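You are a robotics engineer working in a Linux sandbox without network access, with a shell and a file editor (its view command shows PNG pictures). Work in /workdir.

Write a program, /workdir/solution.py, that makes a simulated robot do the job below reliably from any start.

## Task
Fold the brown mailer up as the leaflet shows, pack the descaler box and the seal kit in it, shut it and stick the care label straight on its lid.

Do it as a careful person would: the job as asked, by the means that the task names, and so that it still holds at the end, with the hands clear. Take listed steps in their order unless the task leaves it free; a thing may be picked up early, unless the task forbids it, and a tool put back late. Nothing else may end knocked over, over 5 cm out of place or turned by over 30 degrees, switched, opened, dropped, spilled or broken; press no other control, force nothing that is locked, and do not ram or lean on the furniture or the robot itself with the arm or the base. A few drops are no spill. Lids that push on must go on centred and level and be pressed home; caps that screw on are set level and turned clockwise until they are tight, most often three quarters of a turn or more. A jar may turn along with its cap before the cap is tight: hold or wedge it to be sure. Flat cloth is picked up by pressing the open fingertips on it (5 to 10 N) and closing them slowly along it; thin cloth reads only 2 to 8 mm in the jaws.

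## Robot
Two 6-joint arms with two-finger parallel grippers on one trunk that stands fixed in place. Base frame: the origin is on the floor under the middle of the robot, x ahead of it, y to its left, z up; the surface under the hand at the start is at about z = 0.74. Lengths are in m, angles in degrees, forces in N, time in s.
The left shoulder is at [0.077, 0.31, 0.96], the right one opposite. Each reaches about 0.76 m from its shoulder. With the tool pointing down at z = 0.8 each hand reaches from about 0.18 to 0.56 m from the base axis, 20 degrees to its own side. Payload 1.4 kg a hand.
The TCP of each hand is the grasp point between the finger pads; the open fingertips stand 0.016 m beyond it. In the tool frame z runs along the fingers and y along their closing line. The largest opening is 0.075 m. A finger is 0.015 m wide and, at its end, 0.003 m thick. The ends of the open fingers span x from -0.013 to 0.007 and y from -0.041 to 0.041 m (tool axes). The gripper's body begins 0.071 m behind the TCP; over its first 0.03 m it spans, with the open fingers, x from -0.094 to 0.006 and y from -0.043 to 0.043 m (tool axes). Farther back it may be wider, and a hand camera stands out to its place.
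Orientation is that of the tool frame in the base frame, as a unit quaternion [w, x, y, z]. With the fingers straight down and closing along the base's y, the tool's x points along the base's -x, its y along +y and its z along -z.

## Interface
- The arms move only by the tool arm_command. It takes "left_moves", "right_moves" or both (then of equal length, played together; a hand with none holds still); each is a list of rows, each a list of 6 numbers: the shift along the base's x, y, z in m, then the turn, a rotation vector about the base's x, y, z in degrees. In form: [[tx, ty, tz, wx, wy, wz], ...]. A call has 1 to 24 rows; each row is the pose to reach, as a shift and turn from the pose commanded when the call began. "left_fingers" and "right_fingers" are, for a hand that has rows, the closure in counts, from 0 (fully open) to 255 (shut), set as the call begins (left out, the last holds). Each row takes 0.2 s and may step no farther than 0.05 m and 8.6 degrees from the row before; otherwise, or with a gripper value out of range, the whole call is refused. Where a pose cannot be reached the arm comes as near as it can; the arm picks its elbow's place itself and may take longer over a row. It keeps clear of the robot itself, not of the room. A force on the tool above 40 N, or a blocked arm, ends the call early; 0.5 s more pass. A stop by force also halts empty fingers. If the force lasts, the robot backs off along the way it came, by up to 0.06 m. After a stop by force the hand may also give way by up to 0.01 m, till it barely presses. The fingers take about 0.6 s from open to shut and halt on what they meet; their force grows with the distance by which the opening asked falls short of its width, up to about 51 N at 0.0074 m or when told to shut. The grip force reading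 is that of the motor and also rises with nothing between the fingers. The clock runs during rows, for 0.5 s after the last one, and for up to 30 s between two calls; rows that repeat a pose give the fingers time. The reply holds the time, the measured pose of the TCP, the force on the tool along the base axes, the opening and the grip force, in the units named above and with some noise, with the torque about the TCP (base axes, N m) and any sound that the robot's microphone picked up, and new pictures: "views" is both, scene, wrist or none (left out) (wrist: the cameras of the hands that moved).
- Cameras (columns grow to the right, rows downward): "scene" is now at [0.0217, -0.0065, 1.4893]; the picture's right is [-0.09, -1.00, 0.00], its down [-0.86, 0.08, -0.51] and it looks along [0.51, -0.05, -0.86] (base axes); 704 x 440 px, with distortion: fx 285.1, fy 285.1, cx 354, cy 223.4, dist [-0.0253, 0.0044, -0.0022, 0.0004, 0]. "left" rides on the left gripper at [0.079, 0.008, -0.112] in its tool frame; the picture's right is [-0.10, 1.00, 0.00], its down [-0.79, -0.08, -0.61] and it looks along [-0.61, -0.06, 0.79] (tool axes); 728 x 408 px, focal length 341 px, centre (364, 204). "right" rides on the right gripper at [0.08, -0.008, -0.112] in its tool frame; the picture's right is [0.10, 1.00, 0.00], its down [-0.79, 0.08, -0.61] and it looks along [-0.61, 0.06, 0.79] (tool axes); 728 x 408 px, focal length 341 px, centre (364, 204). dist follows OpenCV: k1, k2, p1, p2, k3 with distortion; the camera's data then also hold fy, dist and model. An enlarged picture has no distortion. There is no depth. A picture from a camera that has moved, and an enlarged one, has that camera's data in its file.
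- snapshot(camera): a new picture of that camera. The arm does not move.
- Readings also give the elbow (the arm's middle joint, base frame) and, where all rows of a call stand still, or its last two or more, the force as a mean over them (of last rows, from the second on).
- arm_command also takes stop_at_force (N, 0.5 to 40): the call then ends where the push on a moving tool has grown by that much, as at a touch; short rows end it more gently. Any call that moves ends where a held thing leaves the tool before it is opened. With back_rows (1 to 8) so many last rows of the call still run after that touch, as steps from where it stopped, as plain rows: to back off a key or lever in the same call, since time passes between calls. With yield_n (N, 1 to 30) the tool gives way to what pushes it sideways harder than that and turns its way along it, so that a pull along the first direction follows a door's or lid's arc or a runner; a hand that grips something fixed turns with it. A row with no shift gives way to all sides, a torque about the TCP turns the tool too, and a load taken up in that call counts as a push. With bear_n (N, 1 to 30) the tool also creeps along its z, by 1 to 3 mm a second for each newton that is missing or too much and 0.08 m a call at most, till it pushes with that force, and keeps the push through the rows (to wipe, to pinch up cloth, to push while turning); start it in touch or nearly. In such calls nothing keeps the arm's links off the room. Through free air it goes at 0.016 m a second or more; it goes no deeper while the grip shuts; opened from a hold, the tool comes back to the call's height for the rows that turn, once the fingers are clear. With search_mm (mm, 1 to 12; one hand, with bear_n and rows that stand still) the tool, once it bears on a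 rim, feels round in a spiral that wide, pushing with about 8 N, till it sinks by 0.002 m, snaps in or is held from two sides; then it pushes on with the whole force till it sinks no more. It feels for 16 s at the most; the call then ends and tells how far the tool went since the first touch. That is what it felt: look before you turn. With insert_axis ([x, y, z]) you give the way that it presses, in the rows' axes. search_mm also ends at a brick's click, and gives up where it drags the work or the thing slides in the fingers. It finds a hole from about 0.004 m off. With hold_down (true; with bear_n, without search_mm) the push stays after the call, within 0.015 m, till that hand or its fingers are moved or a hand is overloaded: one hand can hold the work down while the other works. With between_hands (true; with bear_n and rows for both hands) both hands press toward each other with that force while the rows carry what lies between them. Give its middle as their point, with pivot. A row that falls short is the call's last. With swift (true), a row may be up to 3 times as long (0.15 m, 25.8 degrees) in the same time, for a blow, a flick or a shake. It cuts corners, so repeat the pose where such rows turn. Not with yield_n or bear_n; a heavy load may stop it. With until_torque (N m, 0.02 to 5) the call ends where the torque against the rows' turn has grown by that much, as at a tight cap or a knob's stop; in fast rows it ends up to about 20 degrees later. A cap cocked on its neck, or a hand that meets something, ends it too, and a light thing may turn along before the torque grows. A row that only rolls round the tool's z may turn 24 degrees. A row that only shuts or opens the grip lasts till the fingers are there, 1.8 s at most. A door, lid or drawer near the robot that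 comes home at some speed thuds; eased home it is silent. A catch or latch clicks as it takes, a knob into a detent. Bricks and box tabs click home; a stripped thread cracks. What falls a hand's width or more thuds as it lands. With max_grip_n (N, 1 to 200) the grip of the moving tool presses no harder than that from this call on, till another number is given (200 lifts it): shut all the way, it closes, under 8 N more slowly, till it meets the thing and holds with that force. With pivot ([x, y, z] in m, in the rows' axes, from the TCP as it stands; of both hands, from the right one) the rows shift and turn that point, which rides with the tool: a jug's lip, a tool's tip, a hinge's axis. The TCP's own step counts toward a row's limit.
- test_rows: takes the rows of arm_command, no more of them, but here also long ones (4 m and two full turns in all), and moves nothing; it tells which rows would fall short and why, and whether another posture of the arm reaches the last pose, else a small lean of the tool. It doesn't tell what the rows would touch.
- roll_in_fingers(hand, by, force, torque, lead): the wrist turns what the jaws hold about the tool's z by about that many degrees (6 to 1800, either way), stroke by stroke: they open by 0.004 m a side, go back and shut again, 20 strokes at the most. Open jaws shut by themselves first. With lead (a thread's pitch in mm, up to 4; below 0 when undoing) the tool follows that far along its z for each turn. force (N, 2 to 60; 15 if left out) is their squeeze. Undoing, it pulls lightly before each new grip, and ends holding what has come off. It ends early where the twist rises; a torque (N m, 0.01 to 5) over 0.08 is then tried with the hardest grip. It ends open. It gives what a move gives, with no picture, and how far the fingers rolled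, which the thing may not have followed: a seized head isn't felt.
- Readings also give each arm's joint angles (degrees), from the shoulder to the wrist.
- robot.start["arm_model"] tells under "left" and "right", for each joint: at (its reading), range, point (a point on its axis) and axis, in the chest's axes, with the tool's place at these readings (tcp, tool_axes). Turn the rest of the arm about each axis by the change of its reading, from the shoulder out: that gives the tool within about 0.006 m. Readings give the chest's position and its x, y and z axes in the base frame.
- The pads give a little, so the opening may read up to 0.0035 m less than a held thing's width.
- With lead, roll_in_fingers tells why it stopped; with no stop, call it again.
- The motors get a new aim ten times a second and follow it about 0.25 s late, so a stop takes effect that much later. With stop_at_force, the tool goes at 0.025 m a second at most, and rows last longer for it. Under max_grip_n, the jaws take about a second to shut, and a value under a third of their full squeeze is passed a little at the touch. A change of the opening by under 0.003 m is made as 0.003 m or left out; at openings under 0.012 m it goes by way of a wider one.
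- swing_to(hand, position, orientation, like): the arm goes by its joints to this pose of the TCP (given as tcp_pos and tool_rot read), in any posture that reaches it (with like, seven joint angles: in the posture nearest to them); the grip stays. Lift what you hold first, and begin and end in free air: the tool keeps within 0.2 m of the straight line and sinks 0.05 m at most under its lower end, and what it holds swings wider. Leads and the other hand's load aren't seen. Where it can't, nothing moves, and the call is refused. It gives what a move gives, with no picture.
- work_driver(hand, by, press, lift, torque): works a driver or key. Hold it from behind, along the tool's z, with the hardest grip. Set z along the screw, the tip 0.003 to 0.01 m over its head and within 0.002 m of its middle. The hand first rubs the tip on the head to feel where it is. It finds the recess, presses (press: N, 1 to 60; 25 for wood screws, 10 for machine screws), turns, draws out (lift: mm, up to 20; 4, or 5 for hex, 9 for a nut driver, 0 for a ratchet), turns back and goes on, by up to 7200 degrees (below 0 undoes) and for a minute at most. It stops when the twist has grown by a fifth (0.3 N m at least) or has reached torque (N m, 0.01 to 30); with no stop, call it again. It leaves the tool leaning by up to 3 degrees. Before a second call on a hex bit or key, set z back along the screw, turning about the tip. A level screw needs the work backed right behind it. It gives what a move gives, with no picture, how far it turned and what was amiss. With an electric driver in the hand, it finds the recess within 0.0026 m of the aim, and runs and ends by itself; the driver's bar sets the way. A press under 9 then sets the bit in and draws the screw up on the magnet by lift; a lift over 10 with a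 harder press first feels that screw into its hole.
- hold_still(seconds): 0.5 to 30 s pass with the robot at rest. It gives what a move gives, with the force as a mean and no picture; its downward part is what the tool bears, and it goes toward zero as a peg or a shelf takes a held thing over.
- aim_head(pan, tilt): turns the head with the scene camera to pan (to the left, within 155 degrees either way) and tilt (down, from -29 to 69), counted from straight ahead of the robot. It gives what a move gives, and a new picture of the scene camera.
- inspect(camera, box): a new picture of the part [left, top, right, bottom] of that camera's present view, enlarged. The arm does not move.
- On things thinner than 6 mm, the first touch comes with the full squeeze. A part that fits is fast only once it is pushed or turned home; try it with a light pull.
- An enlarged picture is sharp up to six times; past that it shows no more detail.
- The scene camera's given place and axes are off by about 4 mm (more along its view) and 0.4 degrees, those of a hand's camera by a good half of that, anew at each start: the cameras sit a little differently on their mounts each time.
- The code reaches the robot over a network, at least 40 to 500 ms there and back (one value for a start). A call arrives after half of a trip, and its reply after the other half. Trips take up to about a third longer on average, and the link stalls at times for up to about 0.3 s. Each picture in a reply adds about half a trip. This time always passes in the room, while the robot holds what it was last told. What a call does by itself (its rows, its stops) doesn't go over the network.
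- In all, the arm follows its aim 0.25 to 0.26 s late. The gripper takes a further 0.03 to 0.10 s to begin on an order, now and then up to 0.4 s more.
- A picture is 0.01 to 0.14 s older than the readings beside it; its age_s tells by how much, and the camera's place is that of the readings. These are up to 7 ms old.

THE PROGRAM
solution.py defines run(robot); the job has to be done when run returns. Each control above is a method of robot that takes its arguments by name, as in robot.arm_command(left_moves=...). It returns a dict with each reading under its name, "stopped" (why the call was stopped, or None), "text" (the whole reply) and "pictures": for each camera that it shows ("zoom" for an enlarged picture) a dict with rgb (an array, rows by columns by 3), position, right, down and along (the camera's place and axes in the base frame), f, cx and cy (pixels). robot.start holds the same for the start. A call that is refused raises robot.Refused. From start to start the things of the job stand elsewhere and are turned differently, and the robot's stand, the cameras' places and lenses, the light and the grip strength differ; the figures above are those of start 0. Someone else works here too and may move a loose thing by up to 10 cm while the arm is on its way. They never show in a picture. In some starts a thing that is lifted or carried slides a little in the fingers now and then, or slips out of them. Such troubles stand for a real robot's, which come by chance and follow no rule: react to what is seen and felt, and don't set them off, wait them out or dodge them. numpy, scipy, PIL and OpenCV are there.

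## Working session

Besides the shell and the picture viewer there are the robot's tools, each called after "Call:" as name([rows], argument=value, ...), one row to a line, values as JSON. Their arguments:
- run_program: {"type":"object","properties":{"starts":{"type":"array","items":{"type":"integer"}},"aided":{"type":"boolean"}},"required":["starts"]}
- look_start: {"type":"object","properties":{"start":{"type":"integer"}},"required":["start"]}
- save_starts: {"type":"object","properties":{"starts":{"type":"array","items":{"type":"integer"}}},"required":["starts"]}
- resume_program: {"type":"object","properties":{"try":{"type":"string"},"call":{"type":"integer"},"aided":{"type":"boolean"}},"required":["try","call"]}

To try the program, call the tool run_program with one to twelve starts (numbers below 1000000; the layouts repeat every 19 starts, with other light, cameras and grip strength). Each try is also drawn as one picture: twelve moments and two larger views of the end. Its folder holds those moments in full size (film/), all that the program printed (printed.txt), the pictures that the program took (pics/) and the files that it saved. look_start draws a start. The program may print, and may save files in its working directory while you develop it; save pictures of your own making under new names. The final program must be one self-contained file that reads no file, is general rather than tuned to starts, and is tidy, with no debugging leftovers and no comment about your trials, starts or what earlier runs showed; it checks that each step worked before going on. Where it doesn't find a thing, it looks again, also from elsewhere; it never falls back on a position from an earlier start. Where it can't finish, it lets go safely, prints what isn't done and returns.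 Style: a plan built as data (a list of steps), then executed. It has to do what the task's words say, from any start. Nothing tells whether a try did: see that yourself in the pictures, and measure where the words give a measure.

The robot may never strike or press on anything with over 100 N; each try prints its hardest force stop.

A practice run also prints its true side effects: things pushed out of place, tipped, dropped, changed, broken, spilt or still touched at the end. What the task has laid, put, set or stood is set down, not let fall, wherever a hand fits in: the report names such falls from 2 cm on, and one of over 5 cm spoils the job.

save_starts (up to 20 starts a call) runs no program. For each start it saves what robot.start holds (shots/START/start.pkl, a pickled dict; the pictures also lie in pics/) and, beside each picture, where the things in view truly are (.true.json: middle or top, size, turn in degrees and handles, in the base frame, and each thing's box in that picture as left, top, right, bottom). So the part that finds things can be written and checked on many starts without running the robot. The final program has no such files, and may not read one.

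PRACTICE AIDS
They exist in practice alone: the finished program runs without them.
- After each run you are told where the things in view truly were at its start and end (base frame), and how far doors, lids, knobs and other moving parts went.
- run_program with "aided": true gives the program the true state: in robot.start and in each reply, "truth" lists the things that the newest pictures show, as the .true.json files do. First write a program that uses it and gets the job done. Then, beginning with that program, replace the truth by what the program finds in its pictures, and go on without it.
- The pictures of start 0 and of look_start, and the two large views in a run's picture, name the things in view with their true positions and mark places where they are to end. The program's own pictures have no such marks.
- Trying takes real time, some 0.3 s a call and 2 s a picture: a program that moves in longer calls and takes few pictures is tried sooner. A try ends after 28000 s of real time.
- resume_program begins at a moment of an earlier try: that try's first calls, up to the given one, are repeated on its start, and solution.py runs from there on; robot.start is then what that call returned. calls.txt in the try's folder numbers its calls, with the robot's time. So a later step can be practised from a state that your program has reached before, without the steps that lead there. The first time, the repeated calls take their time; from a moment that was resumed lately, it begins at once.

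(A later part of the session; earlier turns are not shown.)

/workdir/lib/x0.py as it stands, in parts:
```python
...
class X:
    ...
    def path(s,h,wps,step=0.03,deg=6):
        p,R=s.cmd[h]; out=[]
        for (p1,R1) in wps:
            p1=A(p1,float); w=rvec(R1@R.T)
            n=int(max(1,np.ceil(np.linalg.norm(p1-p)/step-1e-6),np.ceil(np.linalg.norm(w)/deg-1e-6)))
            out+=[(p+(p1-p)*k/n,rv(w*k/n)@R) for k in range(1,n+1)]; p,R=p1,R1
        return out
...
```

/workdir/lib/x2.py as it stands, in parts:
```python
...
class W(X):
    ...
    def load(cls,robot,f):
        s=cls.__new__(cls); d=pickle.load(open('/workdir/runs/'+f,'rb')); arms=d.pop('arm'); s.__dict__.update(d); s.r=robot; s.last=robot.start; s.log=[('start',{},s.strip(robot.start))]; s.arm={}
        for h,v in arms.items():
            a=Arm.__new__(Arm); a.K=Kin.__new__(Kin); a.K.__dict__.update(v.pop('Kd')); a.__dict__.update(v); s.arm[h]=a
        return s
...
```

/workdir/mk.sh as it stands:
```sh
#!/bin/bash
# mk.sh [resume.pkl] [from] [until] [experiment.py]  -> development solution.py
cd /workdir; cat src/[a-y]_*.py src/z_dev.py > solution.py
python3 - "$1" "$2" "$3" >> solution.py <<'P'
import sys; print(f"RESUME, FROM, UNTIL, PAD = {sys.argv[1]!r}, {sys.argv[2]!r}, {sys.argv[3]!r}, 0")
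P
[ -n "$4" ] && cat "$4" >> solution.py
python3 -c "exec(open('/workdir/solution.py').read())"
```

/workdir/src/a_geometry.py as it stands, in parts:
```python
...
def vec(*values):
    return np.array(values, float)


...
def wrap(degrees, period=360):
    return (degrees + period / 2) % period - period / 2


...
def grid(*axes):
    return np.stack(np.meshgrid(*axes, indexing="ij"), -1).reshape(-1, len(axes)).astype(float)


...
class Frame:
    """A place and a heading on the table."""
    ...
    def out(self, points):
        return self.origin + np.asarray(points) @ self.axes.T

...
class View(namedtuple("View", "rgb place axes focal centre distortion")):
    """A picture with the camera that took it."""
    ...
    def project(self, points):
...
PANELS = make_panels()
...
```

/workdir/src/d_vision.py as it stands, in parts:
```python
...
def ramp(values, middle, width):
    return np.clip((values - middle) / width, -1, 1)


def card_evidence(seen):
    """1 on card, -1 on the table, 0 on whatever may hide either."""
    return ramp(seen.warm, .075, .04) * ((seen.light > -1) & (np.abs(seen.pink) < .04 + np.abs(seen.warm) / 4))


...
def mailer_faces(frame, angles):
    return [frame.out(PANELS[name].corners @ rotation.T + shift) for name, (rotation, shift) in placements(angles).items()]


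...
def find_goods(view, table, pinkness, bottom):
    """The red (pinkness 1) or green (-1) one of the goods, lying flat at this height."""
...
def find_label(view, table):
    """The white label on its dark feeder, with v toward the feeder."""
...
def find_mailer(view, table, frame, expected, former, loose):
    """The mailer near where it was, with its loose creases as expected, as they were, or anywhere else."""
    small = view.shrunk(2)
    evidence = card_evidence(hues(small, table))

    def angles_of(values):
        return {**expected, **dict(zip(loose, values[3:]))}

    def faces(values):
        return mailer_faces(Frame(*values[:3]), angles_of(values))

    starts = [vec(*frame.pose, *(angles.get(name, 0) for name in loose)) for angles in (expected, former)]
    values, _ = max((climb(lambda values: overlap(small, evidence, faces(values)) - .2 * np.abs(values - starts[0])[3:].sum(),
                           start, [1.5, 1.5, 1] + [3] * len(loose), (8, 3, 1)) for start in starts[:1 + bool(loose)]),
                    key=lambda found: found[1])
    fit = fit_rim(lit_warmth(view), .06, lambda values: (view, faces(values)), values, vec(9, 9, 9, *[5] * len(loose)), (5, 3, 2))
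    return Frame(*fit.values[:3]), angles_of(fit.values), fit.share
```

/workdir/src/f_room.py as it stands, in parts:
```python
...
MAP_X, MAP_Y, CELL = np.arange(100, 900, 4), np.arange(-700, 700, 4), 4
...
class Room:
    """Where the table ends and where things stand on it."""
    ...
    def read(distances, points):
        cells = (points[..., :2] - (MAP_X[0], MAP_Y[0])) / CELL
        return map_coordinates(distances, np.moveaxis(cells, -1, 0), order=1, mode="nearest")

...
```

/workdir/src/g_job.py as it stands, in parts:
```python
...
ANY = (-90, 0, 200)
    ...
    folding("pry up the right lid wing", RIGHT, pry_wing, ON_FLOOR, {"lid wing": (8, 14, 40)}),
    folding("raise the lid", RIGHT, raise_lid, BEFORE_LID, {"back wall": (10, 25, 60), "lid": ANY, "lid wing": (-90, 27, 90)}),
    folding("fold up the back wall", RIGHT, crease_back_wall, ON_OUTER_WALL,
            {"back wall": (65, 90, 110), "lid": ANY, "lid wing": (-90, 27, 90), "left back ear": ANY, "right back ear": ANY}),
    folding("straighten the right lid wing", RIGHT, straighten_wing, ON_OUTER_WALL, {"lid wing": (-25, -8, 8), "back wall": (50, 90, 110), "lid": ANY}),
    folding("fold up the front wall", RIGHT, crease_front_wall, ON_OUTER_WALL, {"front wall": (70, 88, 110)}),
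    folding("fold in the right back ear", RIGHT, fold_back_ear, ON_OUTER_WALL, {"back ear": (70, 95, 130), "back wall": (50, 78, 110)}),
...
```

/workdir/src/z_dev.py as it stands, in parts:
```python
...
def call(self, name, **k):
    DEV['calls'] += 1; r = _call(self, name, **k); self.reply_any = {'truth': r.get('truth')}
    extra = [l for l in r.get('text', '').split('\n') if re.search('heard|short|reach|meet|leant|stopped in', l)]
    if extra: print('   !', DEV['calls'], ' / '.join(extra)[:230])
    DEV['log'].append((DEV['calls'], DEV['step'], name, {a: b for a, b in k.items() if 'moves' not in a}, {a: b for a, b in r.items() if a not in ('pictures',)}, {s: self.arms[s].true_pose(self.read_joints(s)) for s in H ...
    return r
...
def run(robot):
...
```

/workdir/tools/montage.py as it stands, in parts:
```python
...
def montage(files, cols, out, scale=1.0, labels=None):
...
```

```bash
cd /workdir && cat > tools/L.py <<'E'
import pickle,sys,glob,os
src=''.join(open(f).read() for f in sorted(glob.glob('/workdir/src/[a-y]_*.py'))); exec(src)
np.set_printoptions(precision=1,suppress=True,linewidth=200)
sys.path.insert(0,'/workdir/tools'); from montage import montage
def rundir(r): return sorted(glob.glob(f'/workdir/runs/{int(r):03d}_*'))[0]
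def dev(r): return pickle.load(open(rundir(r)+'/dev.pkl','rb'))
def vw(l): return View(cv2.imdecode(l['view'][0],1),*l['view'][1:])
def draw(v,faces,col=(0,0,255),im=None):
    im=v.rgb[...,::-1].copy() if im is None else im
    for f in faces: cv2.polylines(im,[np.int32((v.project(f)-.5)*8)],True,col,1,cv2.LINE_AA,3)
    return im
def tang(t): return {n:t['brown mailer '+n]['now'] for n in PANELS if 'now' in t.get('brown mailer '+n,{})}
E
cat > tools/vl.py <<'E'
# vl.py run call [call...]  (negative = from the end); raw with r suffix
exec(open('/workdir/tools/L.py').read())
D=dev(sys.argv[1]); ims=[]; names=[]
for a in sys.argv[2:]:
    raw=a.endswith('r'); k=int(a.rstrip('r')); l=D['looks'][k] if k<0 else [l for l in D['looks'] if l['call']==k][0]; v=vw(l)
    ims.append(draw(v,[] if raw else mailer_faces(Frame(*l['out'][0]),l['out'][1]))); names.append(l['call'])
montage(ims,2,'/workdir/scratch/m.png',1.0,names)
E
cat > tools/vr.py <<'E'
# vr.py run [run...]: rooms
exec(open('/workdir/tools/L.py').read())
ims=[]
for r in sys.argv[1:]:
    r,_,k=r.partition(':'); l=dev(r)['rooms'][int(k or -1)]; v=vw(l); f=Frame(*l['frame']); g=[find_goods(v,l['table'],p,8)[0] for p in(1,-1)]; lab=find_label(v,l['table'])[0]
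    R=Room(v,l['table'],mailer_faces(f,{}),[x for x in g if x],lab)
    u=v.project(grid(MAP_X,MAP_Y,[0])).astype(np.float32).reshape(len(MAP_X),len(MAP_Y),2)-.5; im=cv2.remap(v.rgb,u[...,0],u[...,1],cv2.INTER_LINEAR)[...,::-1].copy()
    for D,c in((R.to_things,(0,255,255)),(R.to_tall_things,(0,0,255)),(-R.to_edge,(255,0,0))): im[(D<0)&(D>-5)]=c
    ims.append(im[::-1,::-1].copy())
montage(ims,3,'/workdir/scratch/m.png',1.5,[rundir(r.partition(':')[0])[14:] for r in sys.argv[1:]])
E
python3 tools/vr.py 68:0 68; cp scratch/m.png scratch/m0.png; python3 tools/vl.py 68 113 157
```

```text
(no output)
```

View /workdir/scratch/m.png

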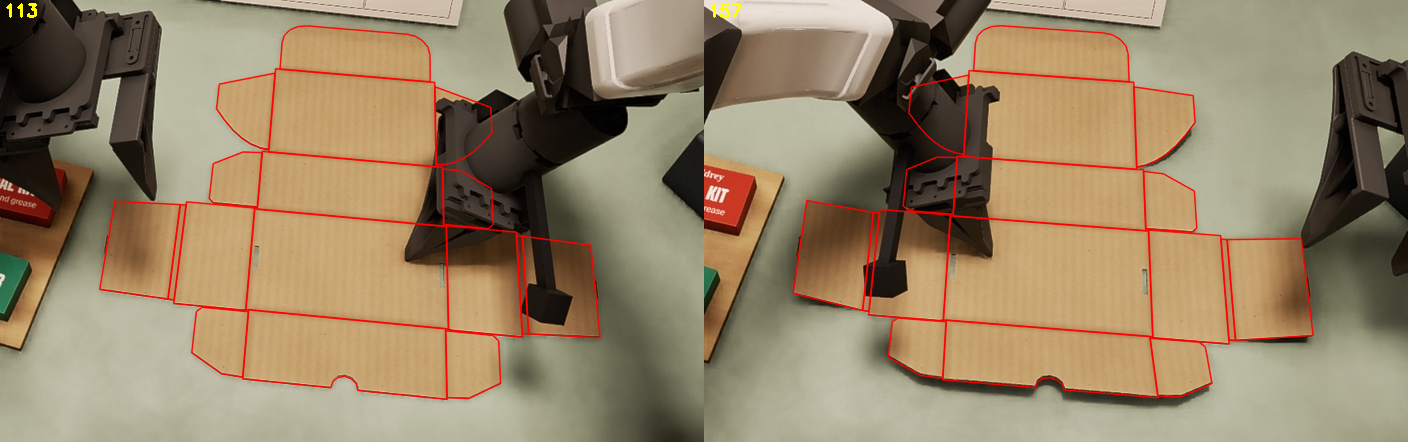

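View /workdir/scratch/m0.png

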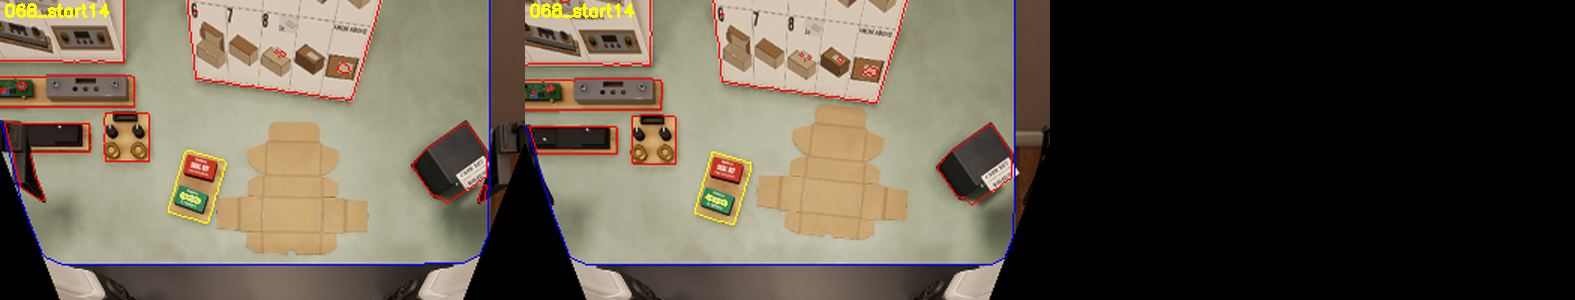

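```bash
cd /workdir && ls runs/068_start14 | head -30; tail -3 runs/068_start14/calls.txt; ./mk.sh 068_start14/s09_157.pkl
```

```text
calls.txt
dev.pkl
end_157.pkl
film
film.png
pics
printed.txt
s00_5.pkl
s01_10.pkl
s02_35.pkl
s03_57.pkl
s04_99.pkl
s05_101.pkl
s06_123.pkl
s07_136.pkl
s08_147.pkl
s09_157.pkl
solution.py
155 384.6 s arm_command
156 387.0 s arm_command
157 387.3 s inspect
```

Call:
resume_program(try="068_start14", call=157, aided=true)

```text
start 14: the program ran to its end; ended at 830 s after 167 calls; force stops 0; side effects: cs box left roll is still touched; picture: runs/069_start14/film.png
truly, at the start (base frame, m): brown mailer middle [0.319, -0.082, 0.741], turned -91.0 degrees; descaler box middle [0.352, 0.183, 0.757], turned -109.0 degrees; brown mailer inside top [0.323, -0.082, 0.742], turned -91.0 degrees; seal kit middle [0.433, 0.159, 0.757], turned -104.0 degrees; care label middle [0.389, -0.513, 0.815], turned -55.0 degrees; brown mailer right inner wall middle [0.316, -0.253, 0.741], turned to -0.0 degrees (shut 90.0, open 0.0); brown mailer right wall top middle [0.316, -0.223, 0.741], turned to -0.0 degrees (shut 90.0, open 0.0); brown mailer right outer wall middle [0.317, -0.192, 0.741], turned to -0.0 degrees (shut 90.0, open 0.0); brown mailer right front ear middle [0.244, -0.178, 0.741], turned to -0.0 degrees (shut 90.0, open 0.0); brown mailer right back ear middle [0.39, -0.181, 0.741], turned to 0.0 degrees (shut 90.0, open 0.0); trim ring middle [0.481, 0.39, 0.758], turned -90.0 degrees; trim ring middle [0.481, 0.32, 0.758], turned -90.0 degrees; brown mailer right lid wing middle [0.467, -0.178, 0.741], turned to 0.0 degrees (shut 90.0, open 0.0); brown mailer front wall middle [0.245, -0.08,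 0.741], turned to 0.0 degrees (shut 90.0, open 0.0); brown mailer back wall middle [0.394, -0.083, 0.741], turned to -0.0 degrees (shut 90.0, open 0.0); panel dial middle [0.529, 0.39, 0.756], turned -90.0 degrees
truly, at the end (base frame, m): brown mailer middle [0.373, -0.12, 0.741], turned -97.0 degrees; descaler box middle [0.352, 0.183, 0.757], turned -109.0 degrees; seal kit middle [0.433, 0.159, 0.757], turned -104.0 degrees; care label middle [0.389, -0.513, 0.815], turned -55.0 degrees; brown mailer left wall top middle [0.382, -0.042, 0.799], turned to 95.9 degrees (shut 90.0, open 0.0); brown mailer left lid wing middle [0.382, -0.051, 0.776], turned to 98.0 degrees (shut 90.0, open 0.0); brown mailer left outer wall middle [0.383, -0.04, 0.77], turned to 90.4 degrees (shut 90.0, open 0.0); brown mailer left front ear middle [0.356, -0.039, 0.768], turned to 90.3 degrees (shut 90.0, open 0.0); brown mailer left inner wall middle [0.382, -0.045, 0.77], turned to 84.1 degrees (shut 90.0, open 0.0); brown mailer left back ear middle [0.408, -0.045, 0.768], turned to 90.5 degrees (shut 90.0, open 0.0); brown mailer lid middle [0.373, -0.12, 0.797], turned to 91.5 degrees (shut 90.0, open 0.0); brown mailer tuck flap middle [0.329, -0.115, 0.769], turned to 88.1 degrees (shut 90.0, open 0.0); brown mailer front wall middle [0.327, -0.114, 0.77], turned to 89.4 degrees (shut 90.0, open 0.0); brown mailer back wall middle [0.418, -0.125, 0.77], turned to 91.0 degrees (shut 90.0, open 0.0); brown mailer right wall top middle [0.364, -0.198, 0.799], turned to 89.3 degrees (shut 90.0, open 0.0); brown mailer right outer wall middle [0.364, -0.2, 0.77], turned to 89.6 degrees (shut 90.0, open 0.0)
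truly, parts that move: brown mailer right inner wall turns from 90 (shut) to 0 (open) degrees: -0 at the start, -0 to 108.2 on the way, 89.9 at the end; brown mailer right wall top turns from 90 (shut) to 0 (open) degrees: -0 at the start, -0 to 102.6 on the way, 89.3 at the end; brown mailer right outer wall turns from 90 (shut) to 0 (open) degrees: -0 at the start, -0.1 to 90.5 on the way, 89.6 at the end; brown mailer right front ear turns from 90 (shut) to 0 (open) degrees: -0 at the start, -42.7 to 170.6 on the way, 90 at the end; brown mailer right back ear turns from 90 (shut) to 0 (open) degrees: 0 at the start, -33.6 to 168.8 on the way, 89.7 at the end; brown mailer right lid wing turns from 90 (shut) to 0 (open) degrees: 0 at the start, -37.5 to 172 on the way, 101.7 at the end; brown mailer front wall turns from 90 (shut) to 0 (open) degrees: 0 at the start, 0 to 156.9 on the way, 89.4 at the end; brown mailer back wall turns from 90 (shut) to 0 (open) degrees: -0 at the start, -0 to 154.5 on the way, 91 at the end
[12] straighten the right lid wing  #189 [ 371.5 -122.1  -94.8] e[ 1.5 -1.1  0.2] s0.55 bw=91/92 lid=1/nan rlw=-7/-8 rwt=0/6 riw=16/7 lbe=35/-15 lwt=0/6 liw=17/10

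[13] fold up the front wall  #200 [ 372.2 -122.2  -94.6] e[ 1.2 -1.2  0.4] s0.43 fw=88/93 rwt=0/6 riw=16/7 lfe=0/-20 lbe=35/-15 lwt=0/6 liw=17/10

[14] fold in the right back ear  #210 [ 370.7 -122.1  -94.2] e[-0.3 -1.1  0.8] s0.49 fw=88/93 bw=84/85 rbe=93/nan rwt=0/6 riw=16/7 lfe=0/-20 lbe=35/-15 lwt=0/6 liw=17/10

[15] fold in the right front ear  #217 [ 371.7 -122.4  -94.6] e[ 0.7 -1.4  0.4] s0.46 fw=84/88 rfe=95/nan rwt=0/6 riw=16/7 lfe=0/-20 lbe=35/-15 lwt=0/6 liw=17/10

[16] fold in the left back ear  #220 [ 371.7 -122.3  -94.6] e[ 0.7 -1.3  0.4] s0.48 rwt=0/6 riw=16/7 lwt=0/6 liw=17/10
  #230 [ 372.4 -122.2  -94.7] e[ 1.4 -1.2  0.3] s0.52 bw=84/nan rwt=0/6 riw=16/7 lfe=0/-20 lbe=94/nan lwt=0/6 liw=17/10

[17] fold in the left front ear  #237 [ 371.8 -122.4  -94.9] e[ 0.8 -1.4  0.1] s0.33 fw=84/88 rwt=0/6 riw=16/7 lfe=95/nan lwt=0/6 liw=17/10

[18] set the back wall upright  #242 [ 371.7 -122.2  -94.7] e[ 0.7 -1.2  0.3] s0.56 bw=86/87 lid=2/nan rwt=0/6 riw=16/7 lwt=0/6 liw=17/10

[19] roll the left side wall  #245 [ 372.2 -122.1  -95. ] e[ 1.2 -1.1  0. ] s0.38 fw=84/90 rfe=95/100 liw=17/10
   ! 257 heard: click
  #261 [ 371.3 -121.6  -95.9] e[-0.7  0.4  0.1] s0.43 fw=84/91 bw=85/86 rfe=95/101 lfe=95/89 lbe=94/89 low=90/90 lwt=90/90 liw=89/90

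[20] roll the right side wall  #264 [ 370.1 -121.1  -95.5] e[-1.9 -1.1  0.5] s0.31 fw=84/90 lfe=95/89 lbe=94/89
   ! 276 heard: click
  #280 [ 373.3 -120.4  -96.8] e[ 0.3 -0.4  0.2] s0.36 bw=86/88 rfe=95/89 row=88/90 rwt=90/nan riw=90/90 lfe=95/89 lbe=94/89

[21] fold in the left lid wing  #283 [ 371.2 -119.4  -97.2] e[-2.8  0.6 -0.2] s0.46 fw=84/89 rfe=95/90
  #289 [ 371.9 -118.6  -95.8] e[-1.1  0.4  0.2] s0.56 fw=84/90 lid=3/-2 rfe=95/90 llw=98/98

[22] fold in the right lid wing  #292 [ 371.5 -118.3  -95.9] e[-1.5 -0.3  0.1] s0.56 fw=84/90 lfe=95/90
  #298 [ 371.1 -119.1  -96.7] e[-0.9 -0.1  0.3] s0.41 fw=84/90 lid=3/-2 rlw=-86/98 lfe=95/90
  #304 [ 371.6 -119.5  -96.5] e[-1.4 -0.5  0.5] s0.53 fw=84/90 lid=3/-2 rlw=100/102 lfe=95/90

[23] crease the tuck flap  #314 [ 372.1 -119.7  -96.6] e[-0.9  0.3  0.4] s0.53 fw=84/90 lid=3/-1 tf=44/42 lfe=95/90 lwt=90/96 liw=89/84

[24] shut the lid  #324 [ 370.4 -119.8  -96.7] e[-2.6  0.2  0.3] s0.47 fw=84/89 bw=86/91 lid=90/92 tf=90/88 lfe=95/90 lwt=90/96 liw=89/84

 DONE calls 324 real 426 sim 830.0 clicks 2
```

```bash
cd /workdir; head -12 runs/069_start14/printed.txt; python3 - <<'E'
exec(open('/workdir/tools/L.py').read())
D=dev(69); ims=[]; names=[]
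for k in (200,237,261,280,298,324):
    l=[l for l in D['looks'] if l['call']==k][0]; v=vw(l); ims.append(draw(v,mailer_faces(Frame(*l['out'][0]),l['out'][1]) if k in(298,) else [])); names.append(k)
montage(ims,3,'/workdir/scratch/m.png',.85,names)
E
```

```text
[10] raise the lid  #161 [ 371.4 -122.5  -94.8] e[ 1.4 -1.5  0.2] s0.52 rwt=0/6 riw=16/7 lwt=0/6 liw=17/10
  #170 [ 371.6 -122.9  -94.8] e[ 0.6 -1.9  0.2] s0.49 bw=37/34 lid=-6/1 rlw=8/27 lwt=0/6 liw=17/10

[11] fold up the back wall  #174 [ 371.1 -122.4  -94.9] e[ 0.1 -1.4  0.1] s0.60 lid=-6/1 rlw=8/27 lwt=0/6 liw=17/10
  #180 [ 371.1 -122.   -94.8] e[ 1.1 -1.   0.2] s0.60 bw=90/92 lid=4/nan rbe=-11/nan rlw=29/27 rwt=0/6 riw=16/7 lbe=35/-16 lwt=0/6 liw=17/10

[12] straighten the right lid wing  #189 [ 371.5 -122.1  -94.8] e[ 1.5 -1.1  0.2] s0.55 bw=91/92 lid=1/nan rlw=-7/-8 rwt=0/6 riw=16/7 lbe=35/-15 lwt=0/6 liw=17/10

[13] fold up the front wall  #200 [ 372.2 -122.2  -94.6] e[ 1.2 -1.2  0.4] s0.43 fw=88/93 rwt=0/6 riw=16/7 lfe=0/-20 lbe=35/-15 lwt=0/6 liw=17/10

[14] fold in the right back ear  #210 [ 370.7 -122.1  -94.2] e[-0.3 -1.1  0.8] s0.49 fw=88/93 bw=84/85 rbe=93/nan rwt=0/6 riw=16/7 lfe=0/-20 lbe=35/-15 lwt=0/6 liw=17/10
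```

View /workdir/scratch/m.png

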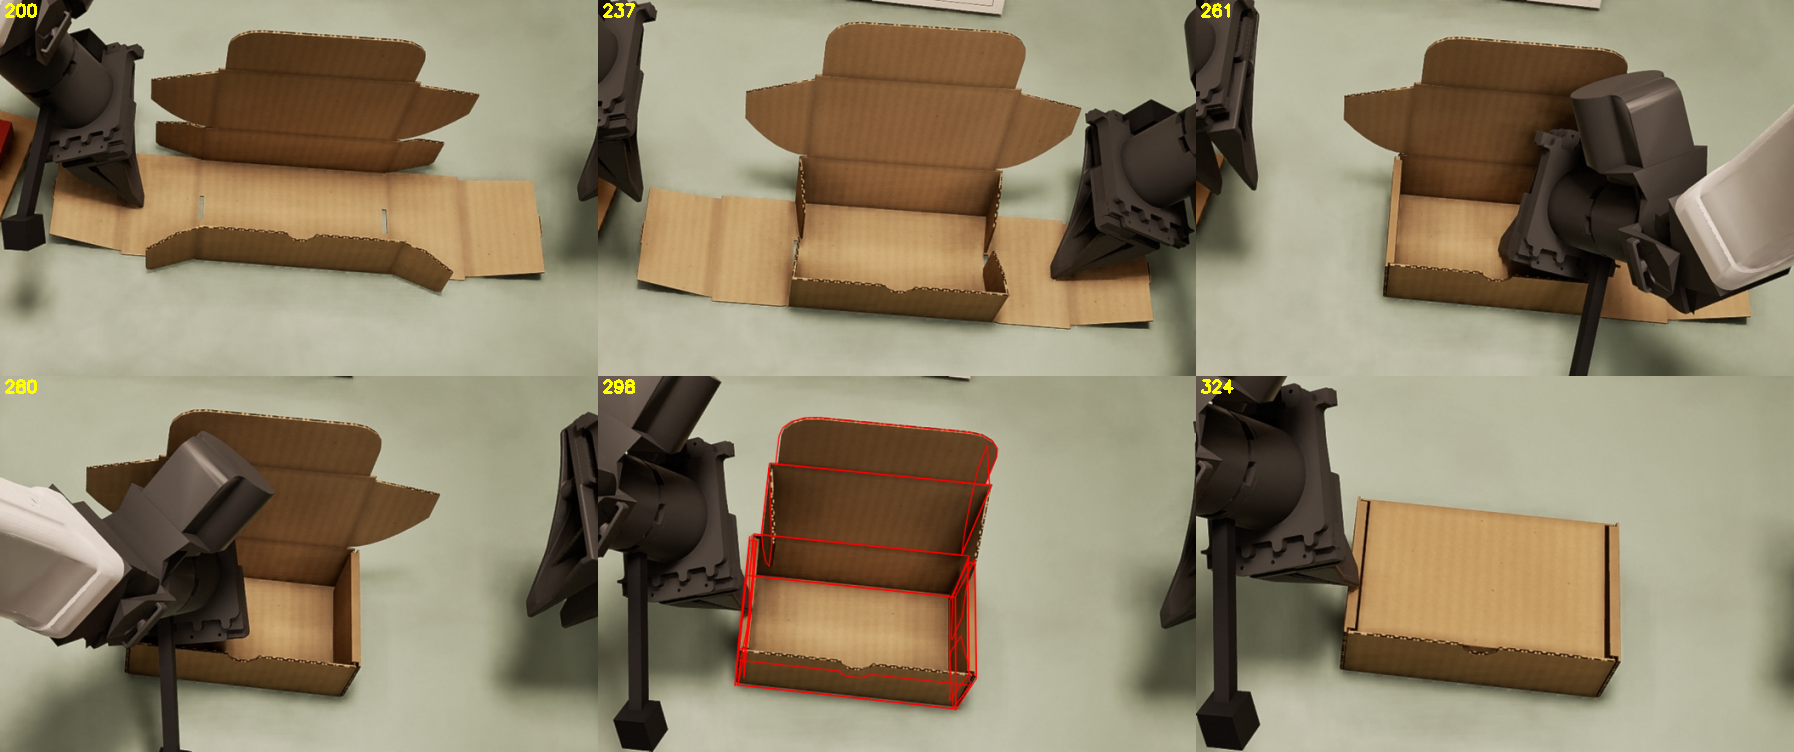

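```bash
cd /workdir && python3 - <<'E'
p='/workdir/src/d_vision.py'; s=open(p).read()
s=s.replace('''    return ramp(seen.warm, .075, .04) * ((seen.light > -1) & (np.abs(seen.pink) < .04 + np.abs(seen.warm) / 4))
''','''    lit = (seen.light > -1) | ((seen.warm > .15) & (seen.pink < .05))
    return ramp(seen.warm, .075, .04) * (lit & (np.abs(seen.pink) < .04 + np.abs(seen.warm) / 4))
''')
s=s.replace('''- .2 * np.abs(values - starts[0])[3:].sum(),''','''- .5 * np.abs(values - starts[0])[3:].sum(),''')
open(p,'w').write(s)
p='/workdir/src/g_job.py'; s=open(p).read()
s=s.replace('''{"back wall": (65, 90, 110), "lid": ANY, "lid wing": (-90, 27, 90), "left back ear": ANY, "right back ear": ANY}''','''{"back wall": (65, 90, 110), "lid": ANY, "lid wing": (-90, 27, 90), "left back ear": (-90, -15, 90), "right back ear": (-90, -15, 90)}''')
s=s.replace('''{"front wall": (70, 88, 110)}''','''{"front wall": (70, 90, 110), "left front ear": (-90, -20, 90), "right front ear": (-90, -20, 90)}''')
s=s.replace('"back wall": (10, 25, 60), "lid": ANY, "lid wing": (-90, 27, 90)','"back wall": (10, 34, 60)')
open(p,'w').write(s)
E
cat > scratch/t_look.py <<'E'
exec(open('/workdir/tools/L.py').read())
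import time
SHORT = lambda n: ''.join(w[0] for w in n.split()) if ' ' in n else n
for r in sys.argv[1:]:
  for l in dev(r)['looks']:
    if not l['loose']: continue
    t0=time.time(); out=find_mailer(vw(l),l['table'],Frame(*l['frame']),l['expected'],l['former'],l['loose']); m=l['truth'].get('brown mailer'); ta=tang(l['truth'])
    e = vec(*(out[0].origin[:2] - np.array(m['centre'][:2]) * 1000), wrap(out[0].yaw - m['yaw'])) if m else None
    print(r,l['call'],e,f'{out[2]:.2f}',' '.join(f"{SHORT(n)}={out[1].get(n, 0):.0f}/{ta.get(n, np.nan):.0f}" for n in l['loose']),f'{time.time()-t0:.1f}s')
E
python3 scratch/t_look.py 69; ./mk.sh
```

```text
69 170 [ 0.6 -1.9  0.2] 0.49 bw=37/34 lid=-7/1 rlw=5/27 0.5s
69 180 [ 1.3 -1.   0.2] 0.61 bw=90/92 lid=4/nan rlw=29/27 lbe=-12/-16 rbe=-11/nan 0.4s
69 189 [ 1.5 -1.1  0.2] 0.55 rlw=-7/-8 bw=91/92 lid=1/nan 0.4s
69 200 [ 1.2 -1.2  0.4] 0.43 fw=88/93 0.2s
69 210 [-0.3 -1.1  0.8] 0.49 rbe=93/nan bw=84/85 0.3s
69 217 [ 0.7 -1.4  0.4] 0.46 rfe=95/nan fw=84/88 0.2s
69 230 [ 1.4 -1.2  0.3] 0.52 lbe=95/nan bw=84/nan 0.3s
69 237 [ 0.8 -1.4  0.1] 0.33 lfe=95/nan fw=84/88 0.2s
69 242 [ 0.7 -1.2  0.3] 0.56 bw=86/87 lid=2/nan 0.2s
69 261 [0.6 0.2 0.3] 0.42 low=90/90 lwt=90/90 liw=89/90 bw=85/86 0.5s
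69 280 [ 0.  -0.4  0.2] 0.36 row=88/90 rwt=90/nan riw=90/90 bw=86/88 0.4s
69 289 [-1.1  0.4  0.2] 0.56 llw=98/98 lid=3/-2 0.2s
69 298 [-1.  -0.1  0.4] 0.43 rlw=-93/98 lid=3/-2 0.3s
69 304 [-1.4 -0.5  0.4] 0.52 rlw=100/102 lid=3/-2 0.3s
69 314 [-0.9  0.3  0.4] 0.53 tf=44/42 lid=3/-1 0.2s
69 324 [-2.6  0.2  0.3] 0.47 lid=90/92 tf=90/88 0.2s
```

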